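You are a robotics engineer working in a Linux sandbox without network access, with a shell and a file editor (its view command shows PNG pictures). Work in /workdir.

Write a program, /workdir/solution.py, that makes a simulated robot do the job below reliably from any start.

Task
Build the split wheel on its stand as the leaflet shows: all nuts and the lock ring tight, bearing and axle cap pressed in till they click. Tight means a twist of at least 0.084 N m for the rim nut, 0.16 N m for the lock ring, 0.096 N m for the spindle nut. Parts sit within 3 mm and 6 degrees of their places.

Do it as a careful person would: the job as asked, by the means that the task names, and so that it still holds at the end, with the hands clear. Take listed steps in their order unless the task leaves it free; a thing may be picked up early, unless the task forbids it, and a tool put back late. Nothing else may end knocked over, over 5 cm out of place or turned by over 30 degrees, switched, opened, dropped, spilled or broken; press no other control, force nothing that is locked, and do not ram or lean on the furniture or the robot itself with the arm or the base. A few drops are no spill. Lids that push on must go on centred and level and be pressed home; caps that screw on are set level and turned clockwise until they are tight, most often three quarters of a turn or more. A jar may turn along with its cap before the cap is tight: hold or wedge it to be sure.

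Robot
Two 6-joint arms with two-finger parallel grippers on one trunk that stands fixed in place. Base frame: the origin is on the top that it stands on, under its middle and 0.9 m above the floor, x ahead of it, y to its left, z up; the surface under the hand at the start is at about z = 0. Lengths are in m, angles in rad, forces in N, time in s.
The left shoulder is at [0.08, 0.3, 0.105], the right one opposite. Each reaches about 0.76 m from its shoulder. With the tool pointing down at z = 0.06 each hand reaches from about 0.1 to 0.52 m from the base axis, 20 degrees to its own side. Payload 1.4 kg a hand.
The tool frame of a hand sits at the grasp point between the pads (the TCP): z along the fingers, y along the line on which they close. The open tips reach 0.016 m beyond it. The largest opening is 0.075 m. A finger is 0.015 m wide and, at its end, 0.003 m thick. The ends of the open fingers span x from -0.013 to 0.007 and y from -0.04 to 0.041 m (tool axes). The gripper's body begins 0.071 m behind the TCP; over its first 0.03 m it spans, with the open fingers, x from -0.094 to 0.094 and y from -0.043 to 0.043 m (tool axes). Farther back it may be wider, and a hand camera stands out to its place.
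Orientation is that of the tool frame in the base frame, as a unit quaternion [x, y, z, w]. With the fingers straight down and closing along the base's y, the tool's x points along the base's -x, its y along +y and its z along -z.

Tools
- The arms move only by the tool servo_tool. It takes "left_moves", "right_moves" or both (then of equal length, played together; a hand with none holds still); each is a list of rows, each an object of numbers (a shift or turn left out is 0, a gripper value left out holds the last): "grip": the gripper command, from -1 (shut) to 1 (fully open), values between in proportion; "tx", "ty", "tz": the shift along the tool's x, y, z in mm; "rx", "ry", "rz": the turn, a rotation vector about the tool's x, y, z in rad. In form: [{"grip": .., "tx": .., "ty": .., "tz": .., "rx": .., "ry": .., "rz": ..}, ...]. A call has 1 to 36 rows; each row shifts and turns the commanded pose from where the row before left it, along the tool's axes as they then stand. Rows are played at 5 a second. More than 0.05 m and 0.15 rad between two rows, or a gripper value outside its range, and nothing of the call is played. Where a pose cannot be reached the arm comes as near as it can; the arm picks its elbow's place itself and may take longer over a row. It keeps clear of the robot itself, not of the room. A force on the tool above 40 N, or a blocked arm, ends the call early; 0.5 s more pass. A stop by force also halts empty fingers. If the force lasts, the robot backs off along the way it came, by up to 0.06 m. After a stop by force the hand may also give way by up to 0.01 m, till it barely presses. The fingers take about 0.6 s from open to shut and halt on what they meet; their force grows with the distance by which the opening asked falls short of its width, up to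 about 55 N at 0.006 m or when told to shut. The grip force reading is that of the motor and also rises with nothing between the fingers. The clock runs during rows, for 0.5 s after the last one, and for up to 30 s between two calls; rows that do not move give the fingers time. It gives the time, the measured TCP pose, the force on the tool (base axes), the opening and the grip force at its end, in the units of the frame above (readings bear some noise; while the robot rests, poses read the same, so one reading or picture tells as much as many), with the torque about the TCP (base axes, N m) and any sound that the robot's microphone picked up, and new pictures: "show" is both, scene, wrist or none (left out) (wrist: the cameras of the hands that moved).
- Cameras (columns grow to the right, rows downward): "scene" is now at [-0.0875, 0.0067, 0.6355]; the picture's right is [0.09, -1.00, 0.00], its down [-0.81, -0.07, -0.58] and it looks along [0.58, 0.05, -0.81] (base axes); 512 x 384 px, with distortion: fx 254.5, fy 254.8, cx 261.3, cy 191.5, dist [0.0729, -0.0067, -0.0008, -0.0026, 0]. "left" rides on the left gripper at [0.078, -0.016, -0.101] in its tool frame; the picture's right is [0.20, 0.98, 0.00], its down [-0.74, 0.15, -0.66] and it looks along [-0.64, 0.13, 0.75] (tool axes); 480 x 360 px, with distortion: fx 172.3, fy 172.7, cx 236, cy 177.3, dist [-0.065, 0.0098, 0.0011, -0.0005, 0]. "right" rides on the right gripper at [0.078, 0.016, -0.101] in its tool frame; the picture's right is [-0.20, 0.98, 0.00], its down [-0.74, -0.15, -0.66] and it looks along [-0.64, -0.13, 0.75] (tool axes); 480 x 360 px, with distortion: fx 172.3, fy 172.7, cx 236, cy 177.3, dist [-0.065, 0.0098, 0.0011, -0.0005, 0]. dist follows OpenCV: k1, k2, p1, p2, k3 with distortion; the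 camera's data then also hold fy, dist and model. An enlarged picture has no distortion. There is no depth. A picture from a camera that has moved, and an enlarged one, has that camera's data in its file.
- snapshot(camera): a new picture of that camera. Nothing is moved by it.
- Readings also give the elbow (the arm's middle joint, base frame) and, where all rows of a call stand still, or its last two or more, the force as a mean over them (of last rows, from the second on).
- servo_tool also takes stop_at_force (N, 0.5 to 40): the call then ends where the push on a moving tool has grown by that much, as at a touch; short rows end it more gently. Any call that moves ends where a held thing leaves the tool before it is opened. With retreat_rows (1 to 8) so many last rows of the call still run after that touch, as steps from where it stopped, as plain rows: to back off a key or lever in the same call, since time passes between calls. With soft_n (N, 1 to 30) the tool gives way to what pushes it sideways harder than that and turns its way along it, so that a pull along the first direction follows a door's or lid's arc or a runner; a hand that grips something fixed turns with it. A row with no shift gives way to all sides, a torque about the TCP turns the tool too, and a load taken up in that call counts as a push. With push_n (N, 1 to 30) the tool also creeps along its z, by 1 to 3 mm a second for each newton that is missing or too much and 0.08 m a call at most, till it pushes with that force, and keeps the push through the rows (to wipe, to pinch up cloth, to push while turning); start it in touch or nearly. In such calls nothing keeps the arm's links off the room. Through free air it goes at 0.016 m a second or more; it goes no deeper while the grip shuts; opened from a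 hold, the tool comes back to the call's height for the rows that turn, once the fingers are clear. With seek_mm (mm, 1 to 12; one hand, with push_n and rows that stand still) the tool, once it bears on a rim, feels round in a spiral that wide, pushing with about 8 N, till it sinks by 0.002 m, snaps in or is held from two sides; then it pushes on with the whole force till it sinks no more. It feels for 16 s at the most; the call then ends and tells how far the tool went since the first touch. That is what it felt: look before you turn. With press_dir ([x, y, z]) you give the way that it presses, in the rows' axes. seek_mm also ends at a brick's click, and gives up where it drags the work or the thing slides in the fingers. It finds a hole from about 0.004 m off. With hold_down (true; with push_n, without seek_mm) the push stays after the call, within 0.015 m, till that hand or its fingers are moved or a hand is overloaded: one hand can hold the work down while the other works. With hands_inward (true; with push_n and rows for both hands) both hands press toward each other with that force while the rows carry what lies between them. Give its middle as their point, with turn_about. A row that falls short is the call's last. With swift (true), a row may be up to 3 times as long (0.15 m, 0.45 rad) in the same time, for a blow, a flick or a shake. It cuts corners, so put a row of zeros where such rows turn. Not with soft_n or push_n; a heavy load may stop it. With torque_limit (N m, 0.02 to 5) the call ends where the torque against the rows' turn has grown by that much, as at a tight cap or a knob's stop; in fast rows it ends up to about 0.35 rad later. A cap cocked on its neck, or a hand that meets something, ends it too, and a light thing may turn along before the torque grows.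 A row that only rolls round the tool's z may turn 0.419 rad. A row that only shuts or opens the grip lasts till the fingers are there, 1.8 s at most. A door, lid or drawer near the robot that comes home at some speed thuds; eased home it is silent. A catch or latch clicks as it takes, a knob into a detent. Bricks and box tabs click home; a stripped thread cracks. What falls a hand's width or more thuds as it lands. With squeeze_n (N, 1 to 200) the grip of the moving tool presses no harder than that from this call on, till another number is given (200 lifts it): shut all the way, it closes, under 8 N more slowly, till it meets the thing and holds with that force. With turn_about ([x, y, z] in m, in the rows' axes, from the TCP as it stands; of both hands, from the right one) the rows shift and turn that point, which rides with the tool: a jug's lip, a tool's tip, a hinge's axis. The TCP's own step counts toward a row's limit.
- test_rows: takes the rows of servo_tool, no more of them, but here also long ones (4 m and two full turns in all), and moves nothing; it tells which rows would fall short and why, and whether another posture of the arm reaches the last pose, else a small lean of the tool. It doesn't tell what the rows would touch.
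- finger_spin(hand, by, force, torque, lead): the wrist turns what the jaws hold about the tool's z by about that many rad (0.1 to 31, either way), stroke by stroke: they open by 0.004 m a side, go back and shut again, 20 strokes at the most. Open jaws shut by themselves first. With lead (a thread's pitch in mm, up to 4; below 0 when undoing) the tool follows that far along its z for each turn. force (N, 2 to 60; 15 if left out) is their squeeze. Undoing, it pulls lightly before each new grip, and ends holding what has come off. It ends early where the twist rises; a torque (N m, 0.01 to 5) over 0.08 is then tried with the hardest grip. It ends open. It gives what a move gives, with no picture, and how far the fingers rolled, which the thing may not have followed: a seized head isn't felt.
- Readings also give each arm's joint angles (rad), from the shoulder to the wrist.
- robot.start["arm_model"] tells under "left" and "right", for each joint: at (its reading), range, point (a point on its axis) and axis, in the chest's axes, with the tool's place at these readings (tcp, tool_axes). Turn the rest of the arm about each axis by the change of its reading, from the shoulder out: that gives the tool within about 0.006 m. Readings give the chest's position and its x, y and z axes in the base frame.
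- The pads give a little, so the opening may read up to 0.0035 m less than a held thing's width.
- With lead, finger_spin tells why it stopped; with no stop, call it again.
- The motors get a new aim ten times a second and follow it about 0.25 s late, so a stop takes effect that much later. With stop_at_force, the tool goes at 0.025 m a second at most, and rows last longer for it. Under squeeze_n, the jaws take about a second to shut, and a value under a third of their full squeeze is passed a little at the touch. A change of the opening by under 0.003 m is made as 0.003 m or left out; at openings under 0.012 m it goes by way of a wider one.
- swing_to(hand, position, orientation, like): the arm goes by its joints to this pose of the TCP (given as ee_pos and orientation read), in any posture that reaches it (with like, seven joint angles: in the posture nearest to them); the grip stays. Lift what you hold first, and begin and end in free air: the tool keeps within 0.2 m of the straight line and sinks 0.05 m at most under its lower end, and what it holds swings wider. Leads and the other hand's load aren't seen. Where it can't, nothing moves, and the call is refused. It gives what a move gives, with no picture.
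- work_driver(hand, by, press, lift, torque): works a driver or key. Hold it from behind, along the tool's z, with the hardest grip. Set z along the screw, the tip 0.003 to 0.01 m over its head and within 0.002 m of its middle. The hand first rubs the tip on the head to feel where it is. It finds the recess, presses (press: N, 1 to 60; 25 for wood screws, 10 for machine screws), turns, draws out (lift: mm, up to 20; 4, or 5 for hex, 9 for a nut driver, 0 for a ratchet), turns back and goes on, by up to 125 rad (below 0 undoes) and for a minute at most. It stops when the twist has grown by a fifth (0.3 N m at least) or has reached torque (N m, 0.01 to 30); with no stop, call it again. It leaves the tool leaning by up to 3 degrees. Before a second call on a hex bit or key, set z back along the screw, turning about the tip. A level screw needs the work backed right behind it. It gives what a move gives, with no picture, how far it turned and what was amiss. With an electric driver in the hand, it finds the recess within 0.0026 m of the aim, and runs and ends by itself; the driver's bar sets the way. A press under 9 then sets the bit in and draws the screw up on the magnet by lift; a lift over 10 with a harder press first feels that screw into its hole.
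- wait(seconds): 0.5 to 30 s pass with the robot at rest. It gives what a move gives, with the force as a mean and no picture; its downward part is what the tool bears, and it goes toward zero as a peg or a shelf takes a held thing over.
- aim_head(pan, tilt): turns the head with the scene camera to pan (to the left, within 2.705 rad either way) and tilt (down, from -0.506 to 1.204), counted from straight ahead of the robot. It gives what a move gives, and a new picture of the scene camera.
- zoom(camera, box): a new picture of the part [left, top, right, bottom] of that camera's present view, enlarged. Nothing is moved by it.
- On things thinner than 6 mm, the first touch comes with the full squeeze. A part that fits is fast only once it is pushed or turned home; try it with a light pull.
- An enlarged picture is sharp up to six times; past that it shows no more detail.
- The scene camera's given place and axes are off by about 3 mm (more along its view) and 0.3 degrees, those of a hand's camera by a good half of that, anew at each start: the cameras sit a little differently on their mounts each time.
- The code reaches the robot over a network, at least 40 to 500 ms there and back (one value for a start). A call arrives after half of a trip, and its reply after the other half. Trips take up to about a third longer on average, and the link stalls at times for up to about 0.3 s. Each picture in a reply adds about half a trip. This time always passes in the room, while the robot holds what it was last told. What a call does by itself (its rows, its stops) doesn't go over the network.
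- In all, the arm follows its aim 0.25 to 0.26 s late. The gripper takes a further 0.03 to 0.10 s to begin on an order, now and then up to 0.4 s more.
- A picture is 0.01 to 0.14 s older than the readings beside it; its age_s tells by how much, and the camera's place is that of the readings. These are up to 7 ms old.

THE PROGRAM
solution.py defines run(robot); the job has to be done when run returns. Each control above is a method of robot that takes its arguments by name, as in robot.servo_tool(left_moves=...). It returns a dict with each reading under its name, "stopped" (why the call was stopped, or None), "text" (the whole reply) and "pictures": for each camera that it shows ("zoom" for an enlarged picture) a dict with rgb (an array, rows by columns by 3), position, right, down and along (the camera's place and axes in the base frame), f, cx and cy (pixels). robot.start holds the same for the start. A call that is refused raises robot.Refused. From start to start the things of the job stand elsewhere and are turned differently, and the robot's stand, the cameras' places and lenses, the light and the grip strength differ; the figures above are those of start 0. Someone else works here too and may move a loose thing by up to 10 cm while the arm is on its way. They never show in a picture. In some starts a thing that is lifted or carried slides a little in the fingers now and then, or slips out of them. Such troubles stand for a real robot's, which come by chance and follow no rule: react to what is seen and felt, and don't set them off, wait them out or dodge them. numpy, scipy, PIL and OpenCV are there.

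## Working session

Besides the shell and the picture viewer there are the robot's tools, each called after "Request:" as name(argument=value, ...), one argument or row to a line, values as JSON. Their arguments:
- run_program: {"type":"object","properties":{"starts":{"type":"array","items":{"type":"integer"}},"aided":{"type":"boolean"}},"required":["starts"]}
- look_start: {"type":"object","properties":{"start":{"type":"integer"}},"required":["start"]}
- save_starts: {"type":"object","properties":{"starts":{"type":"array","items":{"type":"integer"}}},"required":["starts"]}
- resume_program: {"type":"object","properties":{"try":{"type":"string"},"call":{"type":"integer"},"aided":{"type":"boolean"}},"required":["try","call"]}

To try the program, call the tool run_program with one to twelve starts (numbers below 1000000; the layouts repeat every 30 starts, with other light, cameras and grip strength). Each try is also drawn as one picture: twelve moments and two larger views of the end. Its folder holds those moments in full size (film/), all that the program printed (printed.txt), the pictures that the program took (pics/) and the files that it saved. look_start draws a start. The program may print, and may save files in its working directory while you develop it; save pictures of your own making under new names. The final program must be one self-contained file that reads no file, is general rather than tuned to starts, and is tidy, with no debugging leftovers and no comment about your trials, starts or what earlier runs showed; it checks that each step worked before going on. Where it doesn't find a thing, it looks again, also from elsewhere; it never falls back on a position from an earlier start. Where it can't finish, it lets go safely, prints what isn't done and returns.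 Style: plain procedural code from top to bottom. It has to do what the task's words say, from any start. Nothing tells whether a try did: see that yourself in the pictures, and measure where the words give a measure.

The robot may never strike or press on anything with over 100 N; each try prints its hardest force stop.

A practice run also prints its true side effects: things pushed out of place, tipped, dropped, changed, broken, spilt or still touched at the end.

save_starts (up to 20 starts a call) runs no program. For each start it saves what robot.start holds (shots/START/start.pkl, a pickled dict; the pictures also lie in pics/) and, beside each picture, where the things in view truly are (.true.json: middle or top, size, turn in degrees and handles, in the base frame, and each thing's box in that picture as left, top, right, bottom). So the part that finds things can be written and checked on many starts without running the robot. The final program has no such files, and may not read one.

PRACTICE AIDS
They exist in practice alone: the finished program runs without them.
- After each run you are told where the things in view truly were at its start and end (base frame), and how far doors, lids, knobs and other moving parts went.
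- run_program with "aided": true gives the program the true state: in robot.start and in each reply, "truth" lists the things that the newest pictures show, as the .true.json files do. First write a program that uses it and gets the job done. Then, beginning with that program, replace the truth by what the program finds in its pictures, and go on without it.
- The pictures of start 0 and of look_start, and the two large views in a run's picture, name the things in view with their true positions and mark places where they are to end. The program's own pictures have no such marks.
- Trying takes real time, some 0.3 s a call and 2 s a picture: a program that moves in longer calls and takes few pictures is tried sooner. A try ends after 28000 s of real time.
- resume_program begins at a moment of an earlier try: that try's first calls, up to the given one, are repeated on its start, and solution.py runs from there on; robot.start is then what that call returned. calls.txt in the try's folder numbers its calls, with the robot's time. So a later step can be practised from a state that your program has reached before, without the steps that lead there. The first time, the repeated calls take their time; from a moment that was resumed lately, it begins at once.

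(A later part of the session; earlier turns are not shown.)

```bash
cd /workdir; cat src/c_arm.py src/d_look.py src/e_move.py
```

```text
# ---------------------------------------------------------------- the arm and its calibration

JOINTS = [0, 1, 3, 4, 5, 6]


def ask(world, control, **arguments):
    """Calls a control of the robot, and counts the clicks that it hears."""
    try:
        reply = getattr(world.robot, control)(**arguments)
    except world.robot.Refused as refusal:
        raise Setback(f"the robot refused: {refusal}") from refusal
    heard = reply["text"].partition("heard")[2]
    world.clicks += "snap" in heard or "click" in heard
    return reply


def turned_about(point, turns, shifts=0.0):
    """The motions of turning about a point by rows of rotation vectors, and then shifting."""
    T = np.tile(np.eye(4), (len(turns), 1, 1))
    T[:, :3, :3] = Rotation.from_rotvec(np.array(turns)).as_matrix()
    T[:, :3, 3] = point - T[:, :3, :3] @ point + shifts
    return T


def links(arm, q, errors=None):
    """For rows of joint angles: the motion of each link from the model's posture, and the tool's pose.

    The errors hold a small step for each joint and the tool, and how far three joints sag under their lever.
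    """
    q = np.atleast_2d(q)
    T, chain = np.eye(4), []
    if errors is not None:
        errors = np.broadcast_to(errors, (len(q), 45))
        ideal, q = links(arm, q)[0], q.copy()
        wrist = carried(ideal[4], arm.points[5:])[:, 0]
        for k in (1, 2, 3):
            lever = wrist - carried(ideal[k], arm.points[k:k + 1])[:, 0]
            q[:, k] += errors[:, 41 + k] * (length(lever[:, :2]) - 0.25 * (k < 3)) / 0.25
    for k, point in enumerate([*arm.points, arm.home[:3, 3]]):
        if errors is not None:
            T = T @ turned_about(point, errors[:, 6 * k + 3:6 * k + 6], errors[:, 6 * k:6 * k + 3])
        if k < 6:
            T = T @ turned_about(point, (q[:, k, None] - arm.rest[k]) * arm.axes[k])
            chain.append(T)
    return chain, T @ arm.home


def joint_steps(arm, chain, tool, steps):
    """The turns of the joints that nudge the tool by the steps, for rows of postures."""
    axes = np.stack([T[:, :3, :3] @ axis for T, axis in zip(chain, arm.axes)], 1)
    points = np.stack([carried(T, point[None])[:, 0] for T, point in zip(chain, arm.points)], 1)
    J = np.concatenate([np.cross(axes, tool[:, None, :3, 3] - points), axes], 2)
    return np.linalg.solve(J @ np.swapaxes(J, 1, 2) + 1e-5 * np.eye(6), J @ steps[..., None])[..., 0]


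def joints_for(arm, targets):
    """Joint readings that truly bring the tool to each target, and how far they stay from their limits."""
    targets = np.reshape(targets, (-1, 4, 4))
    wrist = carried(targets, carried(inverse(arm.home), arm.points[5:]))[:, 0] - arm.points[0]
    bearing = np.arctan2(wrist[:, 1], wrist[:, 0])
    q = np.tile([0, 0.6, 1.2, 1.2, np.pi / 2, 0], (len(targets), 1))
    q[:, 0] = bearing * np.sign(arm.axes[0, 2])
    q[:, 5] = wrapped(np.arctan2(-targets[:, 0, 1], targets[:, 1, 1]) - bearing) * np.sign(arm.axes[5, 2])
    for _ in range(9):
        chain, tool = links(arm, q, arm.errors)
        miss = difference(targets, tool)
        if np.abs(miss).max() < 2e-5:
            break
        step = joint_steps(arm, chain, tool, miss)
        q += step / np.maximum(1, np.abs(step).max(1, keepdims=True) / 0.4)
    room = np.minimum(q - arm.limits[:, 0], arm.limits[:, 1] - q).min(1)
    return q, np.where(np.abs(miss).max(1) < 0.5 * MM, room, -1.0)


def note_readings(arm, reply):
    arm.reading = pose(reply[arm.name + "_ee_pos"], Rotation.from_quat(reply[arm.name + "_orientation"]).as_rotvec())
    arm.q = np.array(reply[arm.name + "_joint angles"])[JOINTS]
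    arm.width = reply[arm.name + "_grip_width"]
    arm.force, arm.twist = np.array(reply[arm.name + "_wrist_force"]), reply[arm.name + "_torque"][2]


def make_arm(start, name):
    """An arm's model and state.

    aim: the commanded pose; lead: by how much the joints' commands must lead them; errors and doubt: the
    calibration and its covariance; play: what the last look showed beyond it; grip: the held part's pose
    in the tool frame; anchor: the same when the part last moved in the fingers.
    """
    model, chest = start["arm_model"][name], pose(start["chest position"])
    chest[:3, :3] = np.array(start["chest axes"]).T
    home = pose(model["tcp"], Rotation.from_matrix(np.array(model["tool_axes"]).T).as_rotvec())
    arm = Thing(name=name, home=chest @ home, rest=np.array(model["at"])[JOINTS],
                limits=np.array(model["range"])[JOINTS], lens=start["pictures"][name],
                axes=unit(np.array(model["axis"])[JOINTS] @ chest[:3, :3].T),
                points=carried(chest, np.array(model["point"])[JOINTS]),
                parked=False, calibrated=False, mount_known=False, gain=1.0,
                errors=np.zeros(45), play=np.zeros(6), lead=np.zeros(6), held=None, grip=None, anchor=None)
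    note_readings(arm, start)
    arm.aim, arm.mount = arm.reading, inverse(arm.reading) @ camera_pose(arm.lens)
    arm.doubt = np.zeros((45, 45))
    for k in range(7):
        block = spread(7, 5, 0.7, 0.7) if k == 0 else spread(1, 1, 0.25, 0.25)
        if k < 6:
            block[3:, 3:] += np.outer(arm.axes[k], arm.axes[k]) * (1.8 * DEG) ** 2
        arm.doubt[6 * k:6 * k + 6, 6 * k:6 * k + 6] = block
    arm.doubt[42:, 42:] = np.eye(3) * (0.6 * DEG) ** 2
    arm.first_doubt = arm.doubt
    return arm


def modelled_tool(arm):
    return links(arm, arm.q, arm.errors)[1][0] @ inverse(links(arm, arm.q)[1][0]) @ arm.reading


def tool_pose(arm):
    """Where the tool truly is."""
    return nudged(modelled_tool(arm), arm.play)


def held_pose(arm):
    return tool_pose(arm) @ arm.grip


def error_effects(arm, q):
    tools = links(arm, np.tile(q, (46, 1)), arm.errors + 1e-5 * np.eye(46, 45))[1]
    return difference(tools[:45], tools[45]).T / 1e-5


def tool_doubt(arm, q, slack=0.0):
    """The covariance of the modelled tool pose in a posture, with a share of the first doubt added."""
    effects = error_effects(arm, q)
    return effects @ (arm.doubt + slack * arm.first_doubt) @ effects.T + spread(0.6, 0.5, 0.15, 0.15)


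def learn_tool(arm, seen, slack):
    """Takes in a fit of the tool that began from modelled_tool and tool_doubt with that slack."""
    arm.doubt = arm.doubt + slack * arm.first_doubt
    gain = arm.doubt @ error_effects(arm, arm.q).T @ np.linalg.inv(seen.doubt)
    arm.errors = arm.errors + gain @ difference(seen.pose, seen.expected)
    arm.doubt = arm.doubt - gain @ (seen.doubt - seen.left) @ gain.T
    arm.play = difference(seen.pose, modelled_tool(arm))


# ---------------------------------------------------------------- looking with a hand's camera

def standing(world):
    """The parts whose places are known and that no hand holds."""
    return [part for part in world.parts if part.state not in ("lost", "held")]


def take_picture(world, arm, points, least):
    camera = modelled_tool(arm) @ arm.mount
    reply = ask(world, "zoom", camera=arm.name, box=zoom_box(arm.lens, camera, points, least))
    return view_of(reply["pictures"]["zoom"], camera)


def match_view(world, arm, view, part, doubt, slack):
    """Fits the tool, the parts around and, within its doubt, one wanted part to a view. Changes nothing."""
    tool = viewer_at(modelled_tool(arm), tool_doubt(arm, arm.q, slack), arm)
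    view.pose = tool.pose @ tool.mount
    fits = [fit_of(p.kind, p.pose, p.doubt) for p in standing(world)
            if p is not part and length(project(view, p.pose[None, :3, 3])[0] - view.centre) < 2.5 * view.f]
    fits += [fit_of(part.kind, part.pose, doubt, free=True)] if part else []
    lay_on(view, tool, fits, [])
    count = sum(fit.count for fit in fits)
    return Thing(tool=tool, fits=fits, slack=slack, count=count,
                 match=sum(fit.match * fit.count for fit in fits) / max(count, 1))


def grip_doubt(arm, slide, aside, tilt):
    """The covariance of the held part's pose: it slides down and swivels about the pinch more than aside."""
    tool, kind = tool_pose(arm), arm.held.kind
    closing, lever = tool[:3, 1], held_pose(arm)[:3, 3] - carried(tool, PINCH[None])[0]
    level = unit(np.cross(closing, UP))
    shifts = [UP * slide * MM, closing * 0.3 * MM, level * (aside * MM + 0.02 * max(radius_of(kind) - 14 * MM, 0))]
    turns = [closing * tilt * DEG, level * tilt * DEG / 3, UP * tilt * DEG * (period_of(kind) > 0)]
    ways = np.array([np.r_[shift, 0, 0, 0] for shift in shifts] + [np.r_[np.cross(turn, lever), turn] for turn in turns])
    return ways.T @ ways


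def follow_grip(world, arm, view):
    """Finds how the held part now lies in the fingers, and returns that fit.

    One camera hardly tells its distance, so a larger move is believed only where it matches clearly better.
    """
    tool, best = viewer_at(tool_pose(arm), spread(), arm), None
    tool.load = []
    for freedom in ((0.7, 0, 1.2), (3, 0, 5), (3, 3, 10)):
        fit = fit_of(arm.held.kind, held_pose(arm), grip_doubt(arm, *freedom), free=True)
        fit.expected, fit.moved = (fit.pose, True) if best else (tool.pose @ arm.anchor, False)
        lay_on(view, tool, [fit], standing(world))
        if best is None or fit.match > best.match + 0.12:
            best = fit
        if best.match > 0.75:
            break
    if best.count > 15 and best.match > 0.4:
        arm.grip = inverse(tool.pose) @ best.pose
        arm.anchor = arm.grip if best.moved else arm.anchor
    return best


def look(world, arm, part=None, doubt=None, about=None, least=100):
    """Looks at a part, at the held part and about further points, and takes in what matched.

    Returns the view, which tells whether the hand found its bearings in it and whether the part was seen.
    """
    margin = 12 * MM + 2 * np.sqrt(np.trace(tool_doubt(arm, arm.q)[:2, :2]))
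    points = [] if about is None else [about]
    if part:
        points.append(box_about(part.pose, radius_of(part.kind) + margin, height_of(part.kind)))
    if arm.held:
        points.append(box_about(held_pose(arm), radius_of(arm.held.kind) + 4 * MM, height_of(arm.held.kind)))
    view = take_picture(world, arm, np.vstack(points), least)
    found = match_view(world, arm, view, part, doubt, 0.0002)
    if found.count > 150 and found.match < 0.5:
        wider = match_view(world, arm, view, part, doubt, 0.15)
        found = wider if wider.match > max(found.match + 0.15, 0.55) else found
    view.placed = found.count > 30 and found.match > 0.45
    if view.placed:
        learn_tool(arm, found.tool, found.slack)
    view.seen = bool(part) and found.fits[-1].count > 15 and found.fits[-1].match > 0.52
    if view.seen:
        part.pose = pose(tool_pose(arm)[:3, 3] - found.tool.pose[:3, 3]) @ found.fits[-1].pose
    if arm.held:
        follow_grip(world, arm, view)
    view.viewer, view.gain = viewer_at(tool_pose(arm), spread(), arm), arm.gain
    view.pose = view.viewer.pose @ arm.mount
    return view


def fingertip_pixel(view, tip, root):
    """The end of the dark finger that points from root to about tip, in pixels."""
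    light = view.rgb.max(2)
    pixels = np.stack(np.indices(light.shape)[::-1], -1)
    near = length(pixels - tip) < 1.5 * length(tip - root)
    dark = near & (light <= np.percentile(light[near], [3, 60]).mean())
    labels = cv2.connectedComponents(dark.astype(np.uint8))[1]
    finger = pixels[labels == np.argmax(np.bincount(labels[dark]))]
    ahead = finger @ unit(tip - root)
    return finger[ahead > ahead.max() - 3].mean(0)


def calibrate_mount(world, arm):
    """Finds where the hand's camera truly sits, from its view of the two fingertips. Returns whether it could."""
    tips, roots = (np.array([(7 * MM, side * (arm.width / 2 + out), z) for side in (1, -1)])
                   for out, z in ((1.3 * MM, TIP), (2.5 * MM, 2 * MM)))
    view = take_picture(world, arm, carried(modelled_tool(arm), np.vstack([tips * 1.3, roots * [1, 1.3, -5]])), 100)
    view.pose = arm.mount
    pixels = np.array([fingertip_pixel(view, *pair) for pair in zip(project(view, tips), project(view, roots))])
    rays = np.c_[(pixels - view.centre) / view.f, [1, 1]] @ arm.mount[:3, :3].T
    depths = np.linalg.lstsq(rays.T * [1, -1], tips[0] - tips[1], rcond=None)[0]
    eyes = tips - depths[:, None] * rays
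    if length(eyes[0] - eyes[1]) > 1.2 * MM or length(eyes.mean(0) - arm.mount[:3, 3]) > 8 * MM:
        return False
    arm.mount = pose(eyes.mean(0) - arm.mount[:3, 3]) @ arm.mount
    return True


# ---------------------------------------------------------------- keeping clear of things

def arm_balls(arm, chain, tool):
    """Centres and radii of balls that hold the camera, the wrist and the forearm."""
    stalk = np.linspace(arm.mount[:3, 3], np.array([-20, 0, -115]) * MM, 7)
    wrist = np.array([(-44, 0, z) for z in (-100, -130, -160, -185)]) * MM
    centres = [carried(tool, np.vstack([stalk, wrist])), carried(chain[3], arm.points[4:5]),
               carried(chain[2], np.linspace(arm.points[2], arm.points[3], 5))]
    return np.concatenate(centres, 1), np.array([17] + [9] * 6 + [33] * 4 + [46] * 6) * MM


def box_distance(box, points):
    beyond = np.abs(carried(inverse(box.pose), points)) - box.size / 2
    return length(np.maximum(beyond, 0)) + np.minimum(beyond.max(-1), 0)


def part_distance(parts, points, radii=0.0):
    """For each row of points, the distance of the nearest to any of the parts, up to 30 mm."""
    radii = np.broadcast_to(radii, points.shape[:2])
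    gaps = np.full(points.shape[:2], 30 * MM)
    for kind, T in solids_of(parts):
        reach = radius_of(kind) + height_of(kind) * np.sin(lean(T)) + 30 * MM + radii
        near = (np.abs(points[..., 0] - T[0, 3]) < reach) & (np.abs(points[..., 1] - T[1, 3]) < reach)
        gaps[near] = np.minimum(gaps[near], distance_to(kind, carried(inverse(T), points[near])) - radii[near])
    return gaps.min(1)


def floor_under(world, points):
    """The height at each point's x and y of the table, the board or what is fixed or fitted on it."""
    board = world.board
    over_board = (np.abs(carried(inverse(board.pose), points)[..., :2]) < board.size[:2] / 2).all(-1)
    floor = over_board * board.size[2]
    for kind, T in solids_of([part for part in world.parts if part.state in ("fixed", "placed")]):
        solid = section_of(kind) <= 0
        tops = np.where(solid.any(0), (len(solid) - 81 - np.argmax(solid[::-1], 0)) / 4000 + T[2, 3], 0)
        floor = np.maximum(floor, tops[np.minimum(length(points[..., :2] - T[:2, 3]) * 4000, len(tops) - 1).astype(int)])
    return floor


def load_of(arm):
    return carried(arm.grip, surface_points(arm.held.kind)) if arm.held else np.zeros((0, 3))


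def clearance(world, arm, q, width, ignore=(), loaded=False):
    """How far the arm, if loaded with what it holds, stays from everything, for rows of joint angles."""
    chain, tool = links(arm, q, arm.errors)
    hand = np.vstack([hand_points(width)] + [load_of(arm)] * loaded)
    balls, radii = arm_balls(arm, chain, tool)
    points, radii = np.concatenate([carried(tool, hand), balls], 1), np.r_[np.zeros(len(hand)), radii]
    table, trunk = points[..., 2], length(points[..., :2]) - 80 * MM
    fixed = np.minimum.reduce([table, trunk] + [box_distance(box, points) for box in world.boxes]) - radii
    parts = [part for part in standing(world) if all(part is not other for other in ignore)]
    return np.minimum(fixed.min(1), part_distance(parts, points, radii))


# ---------------------------------------------------------------- moving

def rows_through(start, aims, swift):
    """The poses that lead through the aims in steps that one row may make."""
    poses = [start]
    for aim in aims:
        before, step = poses[-1], difference(aim, poses[-1])
        count = int(max(length(step[:3]) / 0.048, length(step[3:]) / 0.145) / (3 if swift else 1)) + 1
        poses += [nudged(before, step * k / count) for k in range(1, count + 1)]
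    return poses[1:]


def play(world, arm, aims, opening=None, **options):
    """Commands the poses, a row each. Returns why that ended early, or None."""
    aims, arm.parked = rows_through(arm.aim, aims, options.get("swift")), False
    for first in range(0, len(aims), 36):
        batch, rows = aims[first:first + 36], []
        for before, after in zip([arm.aim] + batch, batch):
            step = difference(inverse(before) @ after, np.eye(4)) / [MM, MM, MM, 1, 1, 1]
            rows.append(dict(zip(("tx", "ty", "tz", "rx", "ry", "rz"), step.tolist())))
        if opening is not None:
            rows[0]["grip"] = float(np.clip(2 * opening / OPENING - 1, -1, 1))
        reply = ask(world, "servo_tool", **{arm.name + "_moves": rows}, **options)
        note_readings(arm, reply)
        stop = reply["stopped"] or ("the pose was out of reach" if "out of reach" in reply["text"] else None)
        arm.aim, arm.lead = (arm.reading, np.zeros(6)) if stop else (batch[-1], arm.lead)
        if arm.held and ("left the tool" in str(stop) or arm.width < 5 * MM):
            arm.held.pose, arm.held.state = held_pose(arm), "lost"
            arm.held = None
            raise Setback("it slipped out of the fingers")
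        if stop:
            return stop
    return None


def follow(world, arm, aims, opening=None):
    """As play, for a way on which nothing should stop the arm."""
    stop = play(world, arm, aims, opening)
    if stop:
        raise Setback(stop)


def within_reach(arm, T, margin=0.05):
    """Joint angles for the pose, leaned outward about the fingertips as far as the wrist needs; or None."""
    across, tips = unit(np.cross(T[:3, 3] - arm.points[0], UP)), carried(T, TIP * UP[None])[0]
    leans = np.r_[0:4:0.4, 4:50:4] * DEG
    q, room = joints_for(arm, turned_about(tips, leans[:, None] * across) @ T)
    return q[np.argmax(room > margin)] if (room > margin).any() else None


def joints_to(arm, target):
    """The joint angles that bring the tool to a true pose near the present one."""
    q = within_reach(arm, nudged(target, -arm.play), 0.015)
    if q is None:
        raise Setback("the pose is out of reach")
    return q


def aims_for(arm, q):
    return list(links(arm, np.clip(q + arm.lead, arm.limits[:, 0] + 0.005, arm.limits[:, 1] - 0.005))[1])


def eased(start, end, pace):
    """Poses along a straight line, at most pace apart and ever closer toward the end."""
    step = difference(end, start)
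    whole = max(length(step[:3]), length(step[3:]) * pace / 0.1, 0.1 * MM)
    left = np.r_[0, np.cumsum(np.minimum(0.7 * MM * 2.0 ** np.arange(200), pace))]
    return [nudged(start, step * (1 - rest / whole)) for rest in left[left < whole][::-1]]


def move(world, arm, target, pace=8 * MM, opening=None, run_up=False):
    """Takes the tool along a straight line to a true pose, at so much a row.

    A run-up first backs every joint off the same way, so that friction and play end the same each time.
    """
    q, aims = joints_to(arm, target), [arm.aim]
    if run_up:
        back = joint_steps(arm, *links(arm, q), np.r_[9 * MM * UP, 0, 0, 0][None])[0]
        back[[0, 4, 5]] = 0.9 * DEG
        aims += eased(arm.aim, aims_for(arm, q + back)[0], pace)
    follow(world, arm, aims[1:] + eased(aims[-1], aims_for(arm, q)[0], pace), opening)


def trim(arm):
    """Notes how far the command must lead the joints; for use in free air.

    An empty hand keeps close to its command, so there a large gap means that a stop has changed the command.
    """
    gap = difference(arm.aim, arm.reading)
    if not arm.held and (length(gap[:3]) > 9 * MM or length(gap[3:]) > 2.5 * DEG):
        arm.aim, gap = arm.reading, np.zeros(6)
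    arm.lead = joint_steps(arm, *links(arm, arm.q), gap[None])[0]


def withdraw(world, arm):
    """Lifts the hand straight up till it and its load are clear of everything."""
    targets = [raised(tool_pose(arm), height) for height in np.arange(16, 130, 8) * MM]
    reached = [(T, q) for T in targets if (q := within_reach(arm, T, 0.03)) is not None]
    if reached:
        gaps = clearance(world, arm, np.array([q for _, q in reached]), arm.width, loaded=True)
        move(world, arm, reached[np.argmax(np.minimum(gaps, 12 * MM))][0])


def lengths_along(arm, q):
    """The distance covered up to each row of joint angles, with 0.1 rad of turning counted as 25 mm."""
    tools = links(arm, q)[1]
    steps = difference(tools[1:], tools[:-1])
    return np.r_[0, np.cumsum(np.maximum(length(steps[:, :3]), 0.25 * length(steps[:, 3:])))]


def resampled(q, lengths, at):
    return np.stack([np.interp(at, lengths, column) for column in q.T], 1)


def way_up(arm, T, height):
    """Joint angles half way up from a pose to a height, and at that height ever nearer to the shoulder."""
    rise, inward = max(height - T[2, 3], 0) * UP, unit((arm.points[0] - T[:3, 3]) * [1, 1, 0])
    return [within_reach(arm, pose(share * rise + pull * inward) @ T)
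            for share, pull in ((0.5, 0), (1, 0), (1, 0.05), (1, 0.1))]


def find_route(world, arm, target, width):
    """The shortest of some arches to the target that keeps well clear, else the clearest; or None.

    A route is given as rows of joint angles and the distance up to each. Longer ones pass over
    any loose part, wherever it may have been put meanwhile.
    """
    here, end = tool_pose(arm), within_reach(arm, target, 0.03)
    if end is None:
        return None
    routes = []
    for height in np.arange(0.085 if length((target - here)[:2, 3]) > 0.03 else 0.035, 0.28, 0.025):
        up, down = way_up(arm, here, height), way_up(arm, target, height)
        for k in range(1, 4):
            stops = [arm.q, up[0], up[k], down[k], down[0], end]
            if all(q is not None for q in stops):
                q = np.vstack([np.linspace(a, b, 12) for a, b in zip(stops, stops[1:])])
                routes.append((q, lengths_along(arm, q)))
    first, last = clearance(world, arm, np.array([arm.q, end]), width, loaded=True)
    best, least = None, -np.inf
    for q, lengths in sorted(routes, key=lambda route: route[1][-1]):
        at = np.linspace(0, lengths[-1], int(lengths[-1] / (12 * MM)) + 2)
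        needed = np.minimum.reduce([first + 0.25 * at - 2 * MM, last + 0.25 * at[::-1] - 2 * MM,
                                    np.full(len(at), (16 if arm.calibrated else 28) * MM)])
        gaps = clearance(world, arm, resampled(q, lengths, at), width, loaded=True)
        spare = (gaps - needed).min()
        if spare > 0:
            return q, lengths
        if spare > least + MM and gaps.min() > min(first, last, 6 * MM) - 2 * MM:
            best, least = (q, lengths), spare
    return best


def travel(world, arm, target, opening=None):
    """Takes the tool through free air to a true pose."""
    route = find_route(world, arm, target, max(arm.width, opening or 0))
    if route is None:
        raise Setback("there is no free way for the arm")
    q, lengths = route
    count = int(np.pi / 2 * lengths[-1] / ((24 if arm.held else 32) * MM)) + 2
    at = lengths[-1] * (1 - np.cos(np.linspace(0, np.pi, count + 1)[1:])) / 2
    arm.play, arm.lead = np.zeros(6), arm.lead * bool(arm.held)
    follow(world, arm, aims_for(arm, resampled(q, lengths, at)), opening)


def pointing_down(position, yaw, pitch):
    """A tool pose. With a pitch the fingers point away from the camera's side."""
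    return pose(position, yaw * UP) @ pose(turn=(0, np.pi - pitch, 0))


def park(world, arm):
    """Takes the hand out to its own side, away from the kit and out of the scene camera's view of it."""
    if not arm.parked:
        side = np.sign(arm.points[0, 1])
        travel(world, arm, pointing_down((0.17, 0.47 * side, 0.17), side, 0.15), OPENING)
        arm.parked = True
```

```bash
cd /workdir; cat src/f_survey.py src/g_plan.py
```

```text
# ---------------------------------------------------------------- finding things

def overview(tiles, eye):
    """The tiles joined into one view, as if the scene camera looked straight down, at about 0.6 mm a pixel."""
    camera = pose(eye, (np.pi, 0, 0)) @ about_z(np.pi / 2)
    f, size = eye[2] / (0.6 * MM), (1900, 900)
    centre = np.array([0.57 - eye[1], 0.62 - eye[0]]) / (0.6 * MM)
    total, weight = np.zeros(size[::-1] + (3,), np.float32), np.full(size[::-1] + (1,), 1e-9, np.float32)
    for tile in tiles:
        feather = np.float32(np.outer(*(np.hanning(n) for n in tile["rgb"].shape[:2]))) ** 2
        warp = (np.array([[f, 0, centre[0]], [0, f, centre[1]], [0, 0, 1]])
                @ (inverse(camera) @ camera_pose(tile))[:3, :3]
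                @ inverse(np.array([[tile["f"], 0, tile["cx"]], [0, tile["f"], tile["cy"]], [0, 0, 1]])))
        share = cv2.warpPerspective(feather, warp, size)[..., None]
        total += share * cv2.warpPerspective(tile["rgb"], warp, size, None, cv2.INTER_CUBIC, cv2.BORDER_REPLICATE)
        weight += share
    return view_of(dict(rgb=np.maximum(total / weight, 0), f=f, cx=centre[0], cy=centre[1]), camera)


def scene_view(world, pan):
    """Parks both hands and surveys all that they can reach."""
    for arm in world.arms:
        park(world, arm)
    lens = ask(world, "aim_head", pan=pan, tilt=1.0)["pictures"]["scene"]
    square = grid_of([-0.105, 0.105], [-0.105, 0.105])
    boxes = [zoom_box(lens, camera_pose(lens), middle + square, 86)
             for middle in grid_of([0.2, 0.4], np.linspace(-0.4, 0.4, 5))]
    view = overview([ask(world, "zoom", camera="scene", box=box)["pictures"]["zoom"] for box in boxes], lens["position"])
    view.pose = world.scene_error @ view.pose
    view.viewer, view.gain = viewer_at(view.pose, spread()), world.scene_gain
    return view


def line_points(a, b):
    return np.linspace(a, b, 42)[1:-1], np.tile(unit(b - a), (40, 1))


def find_board(world, view):
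    """Finds the kit's board by its four sides, and corrects the view so that the board lies level on the table.

    Returns whether it was found.
    """
    corners = np.array([(1, 1, 1), (-1, 1, 1), (-1, -1, 1), (1, -1, 1)]) * BOARD_SIZE / 2
    board = fit_of("board", None, spread(6, 8, 0.3, 1))
    blueness = view.rgb[..., 2:] / (view.rgb[..., :1] + 5)
    blueness = 300 * (np.clip(blueness / np.median(blueness[blueness > 0.5]), 1, 1.25) - 1).repeat(3, 2)
    blue_view = view_of(dict(rgb=blueness, f=view.f, cx=view.centre[0], cy=view.centre[1]), view.pose)
    board.points, board.tangents = map(np.vstack, zip(*map(line_points, corners, np.roll(corners, 1, 0))))
    middles, best = grid_of(np.arange(0.18, 0.45, 0.003), np.arange(-0.18, 0.18, 0.003)), -1.0
    top = BOARD_SIZE[2] * UP
    shifts = project(view, middles + top) - project(view, top[None])
    for yaw in np.arange(-20, 20.1, 0.8) * DEG:
        board.pose = pose(top / 2, yaw * UP)
        pixels, normals = edge_pixels(view, *edges_in_place([board]))
        support = edge_support(view, (pixels + shifts[:, None]).reshape(-1, 4, 40, 2), normals.reshape(4, 40, 2), 3)
        scores = np.sqrt(support).sum(1)
        if scores.max() > best:
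            best, board.expected = scores.max(), pose(middles[np.argmax(scores)]) @ board.pose
    board.pose = board.expected
    refine(blue_view, view.viewer, [board], (24, 18, 12, 8, 5, 3))
    refine(view, view.viewer, [board], (2, 2))
    if board.match < 0.4:
        return False
    world.board = Thing(pose=pose(np.r_[board.pose[:2, 3], top[2] / 2], heading(board.pose) * UP), size=BOARD_SIZE)
    correction = world.board.pose @ inverse(board.pose)
    view.pose = view.viewer.pose = correction @ view.pose
    world.scene_error = correction @ world.scene_error
    return True


def find_leaflet(world, view):
    """Boxes that the arms keep out of: the leaflet, which leans back behind the board, and the room beyond it."""
    foot = world.board.pose @ pose((BOARD_SIZE[0] / 2 + 5 * MM, 0, -BOARD_SIZE[2] / 2), (0, LEAFLET_LEAN, 0))
    sides = [line_points(np.array([0, y, 0.01]), np.array([0, y, 0.09])) for y in (-LEAFLET_SIZE[1] / 2, LEAFLET_SIZE[1] / 2)]
    points, tangents = map(np.array, zip(*sides))
    places = grid_of([0.0], np.arange(-0.3, 0.3, 0.002))
    edges = edge_pixels(view, carried(foot, points + places[:, None, None]), tangents @ foot[:3, :3].T)
    scores = edge_support(view, *edges, 3).min(1)
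    middle, width = (places[np.argmax(scores)], LEAFLET_SIZE[1] + 0.02) if scores.max() > 0.15 else (0.0, 1.0)
    return [Thing(pose=foot @ pose(middle + LEAFLET_SIZE[2] / 2 * UP), size=np.array([0.01, width, LEAFLET_SIZE[2]])),
            Thing(pose=foot @ pose((0.1, 0, 0.15)), size=np.array([0.1, 1.0, 0.4]))]


def colour_gain(world, view, otherwise):
    """The factors that give the board its known colour in this view, if enough of it shows."""
    spots = (grid_of(*[np.linspace(-0.46, 0.46, n) for n in (15, 50)]) + UP / 2) * BOARD_SIZE
    spots = carried(world.board.pose, spots)
    spots = spots[in_view(view, spots)]
    spots = spots[~hidden(spots, view.viewer, solids_of(standing(world)))]
    samples = view.rgb[pixel_index(project(view, spots), view.rgb.shape[:2])]
    samples = samples[samples[:, 2] > samples[:, 0] * 1.1]
    return np.float32(BOARD_COLOUR / (np.median(samples, 0) + 1)) if len(samples) > 25 else otherwise


def likeness(view, kind):
    """For each pixel, from 0 to 1, how like the part's colour it is."""
    rgb, own = (view.tones ** 2 - 10) * view.gain + 6, np.array(SHAPES[kind]["colour"]) + 6.0
    hue, own_hue, light = rgb / rgb.sum(2, keepdims=True), own / own.sum(), rgb.sum(2) / own.sum()
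    return np.exp(-(length(hue - own_hue) / (0.04 + 0.45 * length(own_hue - 1 / 3))) ** 2) * (light < 2.2)


def floor_for(world, kind, points):
    """What the part would lie on at the points: a small one may also have fallen on the wheel."""
    return floor_under(world, points) if radius_of(kind) < 30 * MM else np.full(len(points), BOARD_SIZE[2])


def off_board(world, points):
    """How far the points lie beside the board."""
    return length(np.maximum(np.abs(carried(inverse(world.board.pose), points)[:, :2]) - BOARD_SIZE[:2] / 2, 0))


def likely_spots(world, view, kind, colour):
    """Where the part's middle may be, going by its colour and by the circles of its upper side; the best first."""
    radius, body = radius_of(kind), body_points(kind, 16)
    step = np.clip(radius / 3, 2 * MM, 6 * MM)
    feet = grid_of(np.arange(0.08, 0.55, step), np.arange(-0.58, 0.58, step))
    feet[:, 2] = floor_for(world, kind, feet)
    feet = feet[in_view(view, feet + body.mean(0)) & (off_board(world, feet) < 0.1)]
    scores = colour[pixel_index(project(view, feet[:, None] + body), colour.shape)].mean(1)
    feet, scores, spots, least = feet[scores > 0.1], scores[scores > 0.1], [], 0.0
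    if len(feet):
        points, tangents = outline(kind, 10 * UP, radius / 3)
        blur = round(max(np.median(step * view.f / length(feet - view.pose[:3, 3])) / 2, 1.2), 1)
        scores = np.sqrt(scores) * edge_support(view, *edge_pixels(view, feet[:, None] + points, tangents), blur)
        scores *= np.where(off_board(world, feet) > 0, 0.6, 1.0)
    while len(spots) < (4 if radius > 30 * MM else 20) and (scores > least).any():
        foot, score = feet[np.argmax(scores)], scores.max()
        scores[length(feet - foot) < radius] = 0
        behind_leaflet = box_distance(world.leaflet, np.linspace(foot, view.pose[:3, 3], 200)).min() < 0
        covered = behind_leaflet or hidden(foot + body, view.viewer, solids_of(standing(world))).all()
        if not covered and not is_taken(world, foot + body):
            spots.append(foot + height_of(kind) / 2 * UP)
            least = max(least, 0.3 * score)
    return spots


def is_taken(world, body):
    """Whether the points of a part's body run into the parts that are known."""
    gaps = part_distance(standing(world), body[:, None])
    return gaps.min() < -1.5 * MM or (gaps < 0).mean() > 0.3


def resting(world, view, kind, spot, turn, rise=0.0):
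    """The pose in which the part, so turned and so far over the floor, has its middle in line with the spot."""
    eye, T = view.pose[:3, 3], pose(spot) @ turn @ pose(-height_of(kind) / 2 * UP)
    floor = np.median(floor_for(world, kind, carried(T, body_points(kind, 16))))
    lift = floor + rise - carried(T, surface_points(kind))[:, 2].min()
    return pose((eye - spot) * lift / (eye[2] - spot[2])) @ T


def tumbles(kind):
    """The turns in which a small part may lie after a fall."""
    if radius_of(kind) > 30 * MM or height_of(kind) < 6 * MM:
        return []
    sided = SHAPES[kind].get("sided", False)
    on_side = pose(turn=(0, np.pi / 2, 0)) @ about_z(30 * DEG)
    return [about_z(k * 30 * DEG) @ on_side for k in range(12 if sided else 6)] + [pose(turn=(0, np.pi, 0))] * sided


def try_pose(world, view, colour, kind, T, doubt):
    """Fits the part to the view from a guess, and gives the fit a score of up to 1."""
    fit, others, margin = fit_of(kind, T, doubt, free=True), standing(world), 3 * np.sqrt(doubt[0, 0]) + 2 * MM
    near = box_about(T @ pose(-margin * UP), 1.1 * radius_of(kind) + margin, height_of(kind) + 2 * margin)
    lay_on(cropped(view, near), view.viewer, [fit], others)
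    body = carried(fit.pose, body_points(kind, 60))
    shown = body[in_view(view, body)]
    fit.score = 0.0
    if fit.count >= 20 and fit.shown > 0.3 and len(shown) and not is_taken(world, body):
        fit.score = fit.match * min(0.3 + 1.6 * colour[pixel_index(project(view, shown), colour.shape)].mean(), 1)
    return fit


def shoulder_for(kind):
    """How high the part's peg holds it."""
    return height_of(SHAPES[kind]["peg"]) - 3 * MM


def settle(world, view, colour, kind, T):
    """The pose of a part that was seen about T: on a peg if a pin shows in its hole. A new peg is noted."""
    peg_kind, middle = SHAPES[kind]["peg"], carried(T, height_of(kind) / 2 * UP[None])
    if floor_under(world, middle)[0] != BOARD_SIZE[2] or lean(T) > 10 * DEG:
        return T
    pin = pixel_index(project(view, middle[0] + height_of(kind) / 2 * UP), colour.shape)
    rise = shoulder_for(kind) * (likeness(view, peg_kind)[pin] > 0.4)
    T = try_pose(world, view, colour, kind, resting(world, view, kind, middle[0], np.eye(4), rise), spread(1)).pose
    if rise:
        world.parts.append(Thing(kind=peg_kind, pose=raised(T, -rise), state="fixed", doubt=spread(0.5, 0.1)))
    return T


def find_part(world, view, part, nests=()):
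    """Searches the view for a lost part: in the poses given as nests, standing anywhere, or fallen over.

    Returns whether it was found.
    """
    kind, turn, pegged = part.kind, period_of(part.kind) / DEG / 4, "peg" in SHAPES[part.kind]
    colour, size = likeness(view, kind), max(radius_of(kind), height_of(kind)) / MM
    spots, upright = likely_spots(world, view, kind, colour), spread(np.clip(size / 8, 1.2, 3), 0.02, 0, turn)
    guesses = [(T, spread(1, 1.5, 0, turn), 0) for T in nests]
    guesses += [(resting(world, view, kind, spot, np.eye(4), rise), upright, 0)
                for spot in spots for rise in ([shoulder_for(kind), 0] if pegged else [0])]
    guesses += [(T, spread(1.5, 3, 6, turn), 0.08) for T in nests]
    guesses += [(resting(world, view, kind, spot, tumble), spread(size / 4, 0.3, 0, 10), 0.1)
                for spot in spots[:4] for tumble in tumbles(kind)]
    best, score = None, 0.55
    for T, doubt, handicap in guesses:
        if score < 0.8 - handicap:
            fit = try_pose(world, view, colour, kind, T, doubt)
            fit.score -= handicap + 0.1 * (off_board(world, fit.pose[None, :3, 3])[0] > 0)
            best, score = (fit, fit.score) if fit.score > score else (best, score)
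    if best:
        part.pose = settle(world, view, colour, kind, best.pose) if pegged else best.pose
        part.state, part.doubt = ("fixed", spread()) if part is world.hub else ("loose", spread(0.4, 0.1, 0, 1))
    return best is not None


def survey(world):
    """Maps the board, the leaflet and the kit, looking again while something is missing."""
    for pan in (0, 0.25, -0.25):
        view = scene_view(world, pan)
        if find_board(world, view):
            view.gain = world.scene_gain = colour_gain(world, view, world.scene_gain)
            world.leaflet, beyond = find_leaflet(world, view)
            world.boxes = [world.board, world.leaflet, beyond]
            missing = [part for part in world.parts if part.state == "lost"]
            if all([find_part(world, view, part) for part in missing]):
                return
    if world.hub.state == "lost":
        raise Setback("the kit's board with the hub is not in sight")


# ---------------------------------------------------------------- choosing grasps

YAW_STEP = 15 * DEG
YAWS = np.arange(24) * YAW_STEP


def grasp_pose(kind, yaw, pitch, side=1):
    """The tool's pose in the part's frame."""
    T = pointing_down((0, 0, 0), 0, pitch)
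    T[:3, 3] = (-carried(T, PINCH[None])[0, 0], side * GRASPS[kind].get("aside", 0) * MM,
                GRASPS[kind]["tips"] * MM - carried(T, finger_ends(0))[:, 2].min())
    return about_z(yaw) @ T


def opening_for(kind, spare):
    return min((GRASPS[kind]["across"] + spare) * MM, OPENING)


def hover_height(part):
    return 22 * MM + max(height_of(part.kind) - GRASPS[part.kind]["tips"] * MM - 8 * MM, 0)


def grasps_on(world, part, pitch, side):
    """For each of the yaws: the tool's pose on the part, whether the part can be held so, and whether the
    fingertips have to feel for the floor. A part that has fallen over is taken across its middle."""
    kind, frame, axis = part.kind, part.pose, part.pose[:3, 2]
    every = 4 if period_of(kind) == 60 * DEG else 1
    if lean(part.pose) > 30 * DEG:
        middle = carried(part.pose, height_of(kind) / 2 * UP[None])[0]
        frame = pose(middle - (GRASPS[kind]["tips"] + 4) * MM * UP, np.arctan2(axis[1], axis[0]) * UP)
        every = 12 if lean(part.pose) < 150 * DEG else 1
    poses = frame @ np.array([grasp_pose(kind, yaw, pitch, side) for yaw in YAWS])
    ends = carried(poses, np.vstack([finger_ends(opening_for(kind, spare)) for spare in (2, 8, 14)]))
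    short = np.maximum(floor_under(world, ends) - ends[..., 2], 0).max(1)
    poses[:, 2, 3] += short
    feels = short > 0.2 * MM
    return poses, (np.arange(24) % every == 0) & (short < 3.2 * MM) & ~(feels & (abs(pitch) > 11 * DEG)), feels


def pose_costs(world, arm, poses, rise, width, ignore, allowed=True):
    """What it costs to come down by rise to each of the tool poses; infinite where that can't be done."""
    costs = np.where(allowed, np.zeros(len(poses)), np.inf)
    for height in (0, 4 * MM, rise / 2, rise):
        open_to = np.isfinite(costs)
        if not open_to.any():
            break
        q, room = joints_for(arm, raised(poses[open_to], height))
        gap, reached = np.full(len(q), -1.0), room > (-0.08 if height else -0.04)
        if reached.any():
            gap[reached] = clearance(world, arm, q[reached], width, ignore)
        cost = np.exp(-room.clip(-0.1) / 0.06) + 0.05 * q[:, 5] ** 2 + (height > 0) * 6 * np.exp(-gap.clip(0) / 0.0025)
        costs[open_to] += np.where(gap > (2 * MM if height else -0.5 * MM), cost, np.inf)
    return costs


def ways_to_take(world, part, pitches):
    """Yields for each pitch, arm and side that will do: the grasps of all yaws in the part's frame, and their costs."""
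    for pitch in np.array(pitches) * DEG:
        for side in (1, -1) if "aside" in GRASPS[part.kind] else (1,):
            poses, allowed, feels = grasps_on(world, part, pitch, side)
            for arm in world.arms:
                costs = pose_costs(world, arm, poses, hover_height(part), opening_for(part.kind, 14), [part], allowed)
                if np.isfinite(costs).any():
                    yield Thing(arm=arm, pitch=pitch, grasps=inverse(part.pose) @ poses, feels=feels,
                                costs=costs + (arm is not world.arm) + (not arm.calibrated))


def better_plan(best, way, costs):
    k = np.argmin(costs)
    if costs[k] >= (best.cost if best else np.inf):
        return best
    return Thing(cost=costs[k], arm=way.arm, grasp=way.grasps[k], feels=way.feels[k])


def over_sweep(costs, steps):
    """The worst of the costs met in turning clockwise from each yaw by so many steps."""
    return np.max([np.roll(costs, k) for k in range(steps + 1)], 0)


def place_costs(world, arm, part, place, grasp):
    """For each of the yaws, what it costs to set the part on its place with this grasp, and to start its thread."""
    seat = raised(place.pose, max(place.drop, place.rest))
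    costs = pose_costs(world, arm, np.array([seat @ about_z(yaw) @ grasp for yaw in YAWS]),
                       place.rise - max(place.drop, place.rest), opening_for(part.kind, 7), [part])
    return over_sweep(costs, round(place.first_turn / YAW_STEP))


def plan_carry(world, part, place):
    """The best arm and grasp to bring a part that stands upright to its place; or None."""
    best, turns = None, np.arange(0, 24, round(place.period / YAW_STEP))
    for way in ways_to_take(world, part, (0, 10, 16, 22, 28, 35, 42)):
        if 4 * way.pitch + way.costs.min() < (best.cost if best else np.inf):
            k = np.argmin(way.costs)
            put = np.roll(place_costs(world, way.arm, part, place, way.grasps[k]), k)
            best = better_plan(best, way, way.costs + 4 * way.pitch + put[(np.arange(24)[:, None] + turns) % 24].min(1))
    return best


def plan_goal(world, arm, place):
    """The pose on its place that is best for the part as it is now held."""
    costs = place_costs(world, arm, arm.held, place, inverse(arm.grip))[::round(place.period / YAW_STEP)]
    if not np.isfinite(costs).any():
        raise Setback("its place can't be reached with this grip")
    return place.pose @ about_z(np.argmin(costs) * place.period)


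def plan_lift(world, part):
    """The best arm and grasp to lift a part, however it lies, so that it can be stood up; or None."""
    best = None
    for way in ways_to_take(world, part, (0, 10, -10, 20, -20, 28, -28, 35, -35, 42)):
        down = -way.grasps[:, 2, 2]
        slant = np.arccos(np.clip(down if "sided" in SHAPES[part.kind] else np.abs(down), -1, 1))
        best = better_plan(best, way, way.costs + 25 * slant)
    return best


def free_spots(world, kind):
    """Some places on the board with room for the part and the fingers, and what each costs."""
    reach = np.maximum(BOARD_SIZE[:2] / 2 - radius_of(kind) - 20 * MM, MM)
    spots = carried(world.board.pose, grid_of(*[np.arange(-r, r, 0.006) for r in reach]) + BOARD_SIZE[2] / 2 * UP)
    from_hub = length((spots - world.hub.pose[:3, 3])[:, :2])
    room = [length((spots - part.pose[:3, 3])[:, :2]) - radius_of(part.kind) for part in standing(world)]
    room = np.min(room + [from_hub - radius_of("tyre") - 10 * MM], 0) - radius_of(kind)
    costs, best = 6 * from_hub - 200 * np.minimum(room, 25 * MM), []
    for k in np.argsort(costs):
        if len(best) < 6 and room[k] > MM and all(length(spots[k] - spots[other]) > 0.04 for other in best):
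            best.append(k)
    if not best:
        raise Setback("there is no room to put it down")
    return spots[best], costs[best]


def plan_rest(world, arm):
    """The pose in which to let the held part go on a free spot, as nearly upright as the arm allows."""
    kind = arm.held.kind
    if "sided" not in SHAPES[kind] and arm.grip[2, 2] > 0:
        arm.grip = arm.anchor = flipped(kind, arm.grip)
    grasp, (spots, spot_costs) = inverse(arm.grip), free_spots(world, kind)
    for tilt in np.arange(0, 125, 5) * DEG:
        T = pose(turn=tilt * unit(np.cross(grasp[:3, 2], -UP)))
        lowest = np.vstack([carried(T, surface_points(kind)), carried(T @ grasp, finger_ends(arm.width))])[:, 2].min()
        rests = np.array([pose(spot + (0.3 * MM - lowest) * UP, yaw * UP) @ T for spot in spots for yaw in YAWS])
        costs = pose_costs(world, arm, rests @ grasp, 25 * MM, opening_for(kind, 7), [])
        if np.isfinite(costs).any():
            return rests[np.argmin(costs + spot_costs.repeat(len(YAWS)))]
    raise Setback("there is no room to put it down")


def stroke_pose(nut, yaw, pitch):
    """The tool's pose for turning a nut, with the fingertips clear of what lies under it."""
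    return pose(nut.pose[:3, 3] + 2 * MM * UP) @ grasp_pose(nut.kind, yaw, pitch)


def plan_strokes(world, arm, nut, place):
    """The pitch and the yaws between which the nut is best turned, with one step to spare at each end."""
    best = None
    for pitch in np.array([0, 8, 16]) * DEG:
        poses = np.array([stroke_pose(place, yaw, pitch) for yaw in YAWS])
        costs = pose_costs(world, arm, poses, place.rise, opening_for(nut.kind, 12), [nut])
        for steps in (12, 8, 4):
            total = over_sweep(costs, steps + 2) + 10 * pitch + 100 / steps
            if total.min() < (best.cost if best else np.inf):
                first = YAWS[np.argmin(total)] - YAW_STEP
                best = Thing(cost=total.min(), pitch=pitch, first=first, last=first - steps * YAW_STEP)
    if best is None:
        raise Setback("there is no room to turn it")
    return best


def plan_press(world, arm, part, place):
    """The tool's pose, about the middle of the part's top, for pressing on it with the two fingertips."""
    best, least = None, np.inf
    for pitch in np.array([2, 6, 10, 15, 20, 26]) * DEG:
        T = pointing_down((0, 0, 0), 0, pitch)
        ends = carried(T, finger_ends(0))
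        T[:3, 3] = -ends[np.argmin(ends[:, 2])] * [min(pitch / (6 * DEG), 1), 0, 1]
        poses = np.array([about_z(yaw) @ T for yaw in YAWS])
        costs = 6 * pitch + pose_costs(world, arm, pose(top_of(part, place)) @ poses, 12 * MM, place.press,
                                       [part] + [world.hub] * (place.press == 0))
        if costs.min() < least:
            best, least = poses[np.argmin(costs)], costs.min()
    if best is None:
        raise Setback("there is no room to press it")
    return best


def top_of(part, place):
    return np.r_[place.pose[:2, 3], part.pose[2, 3] + height_of(part.kind)]
```

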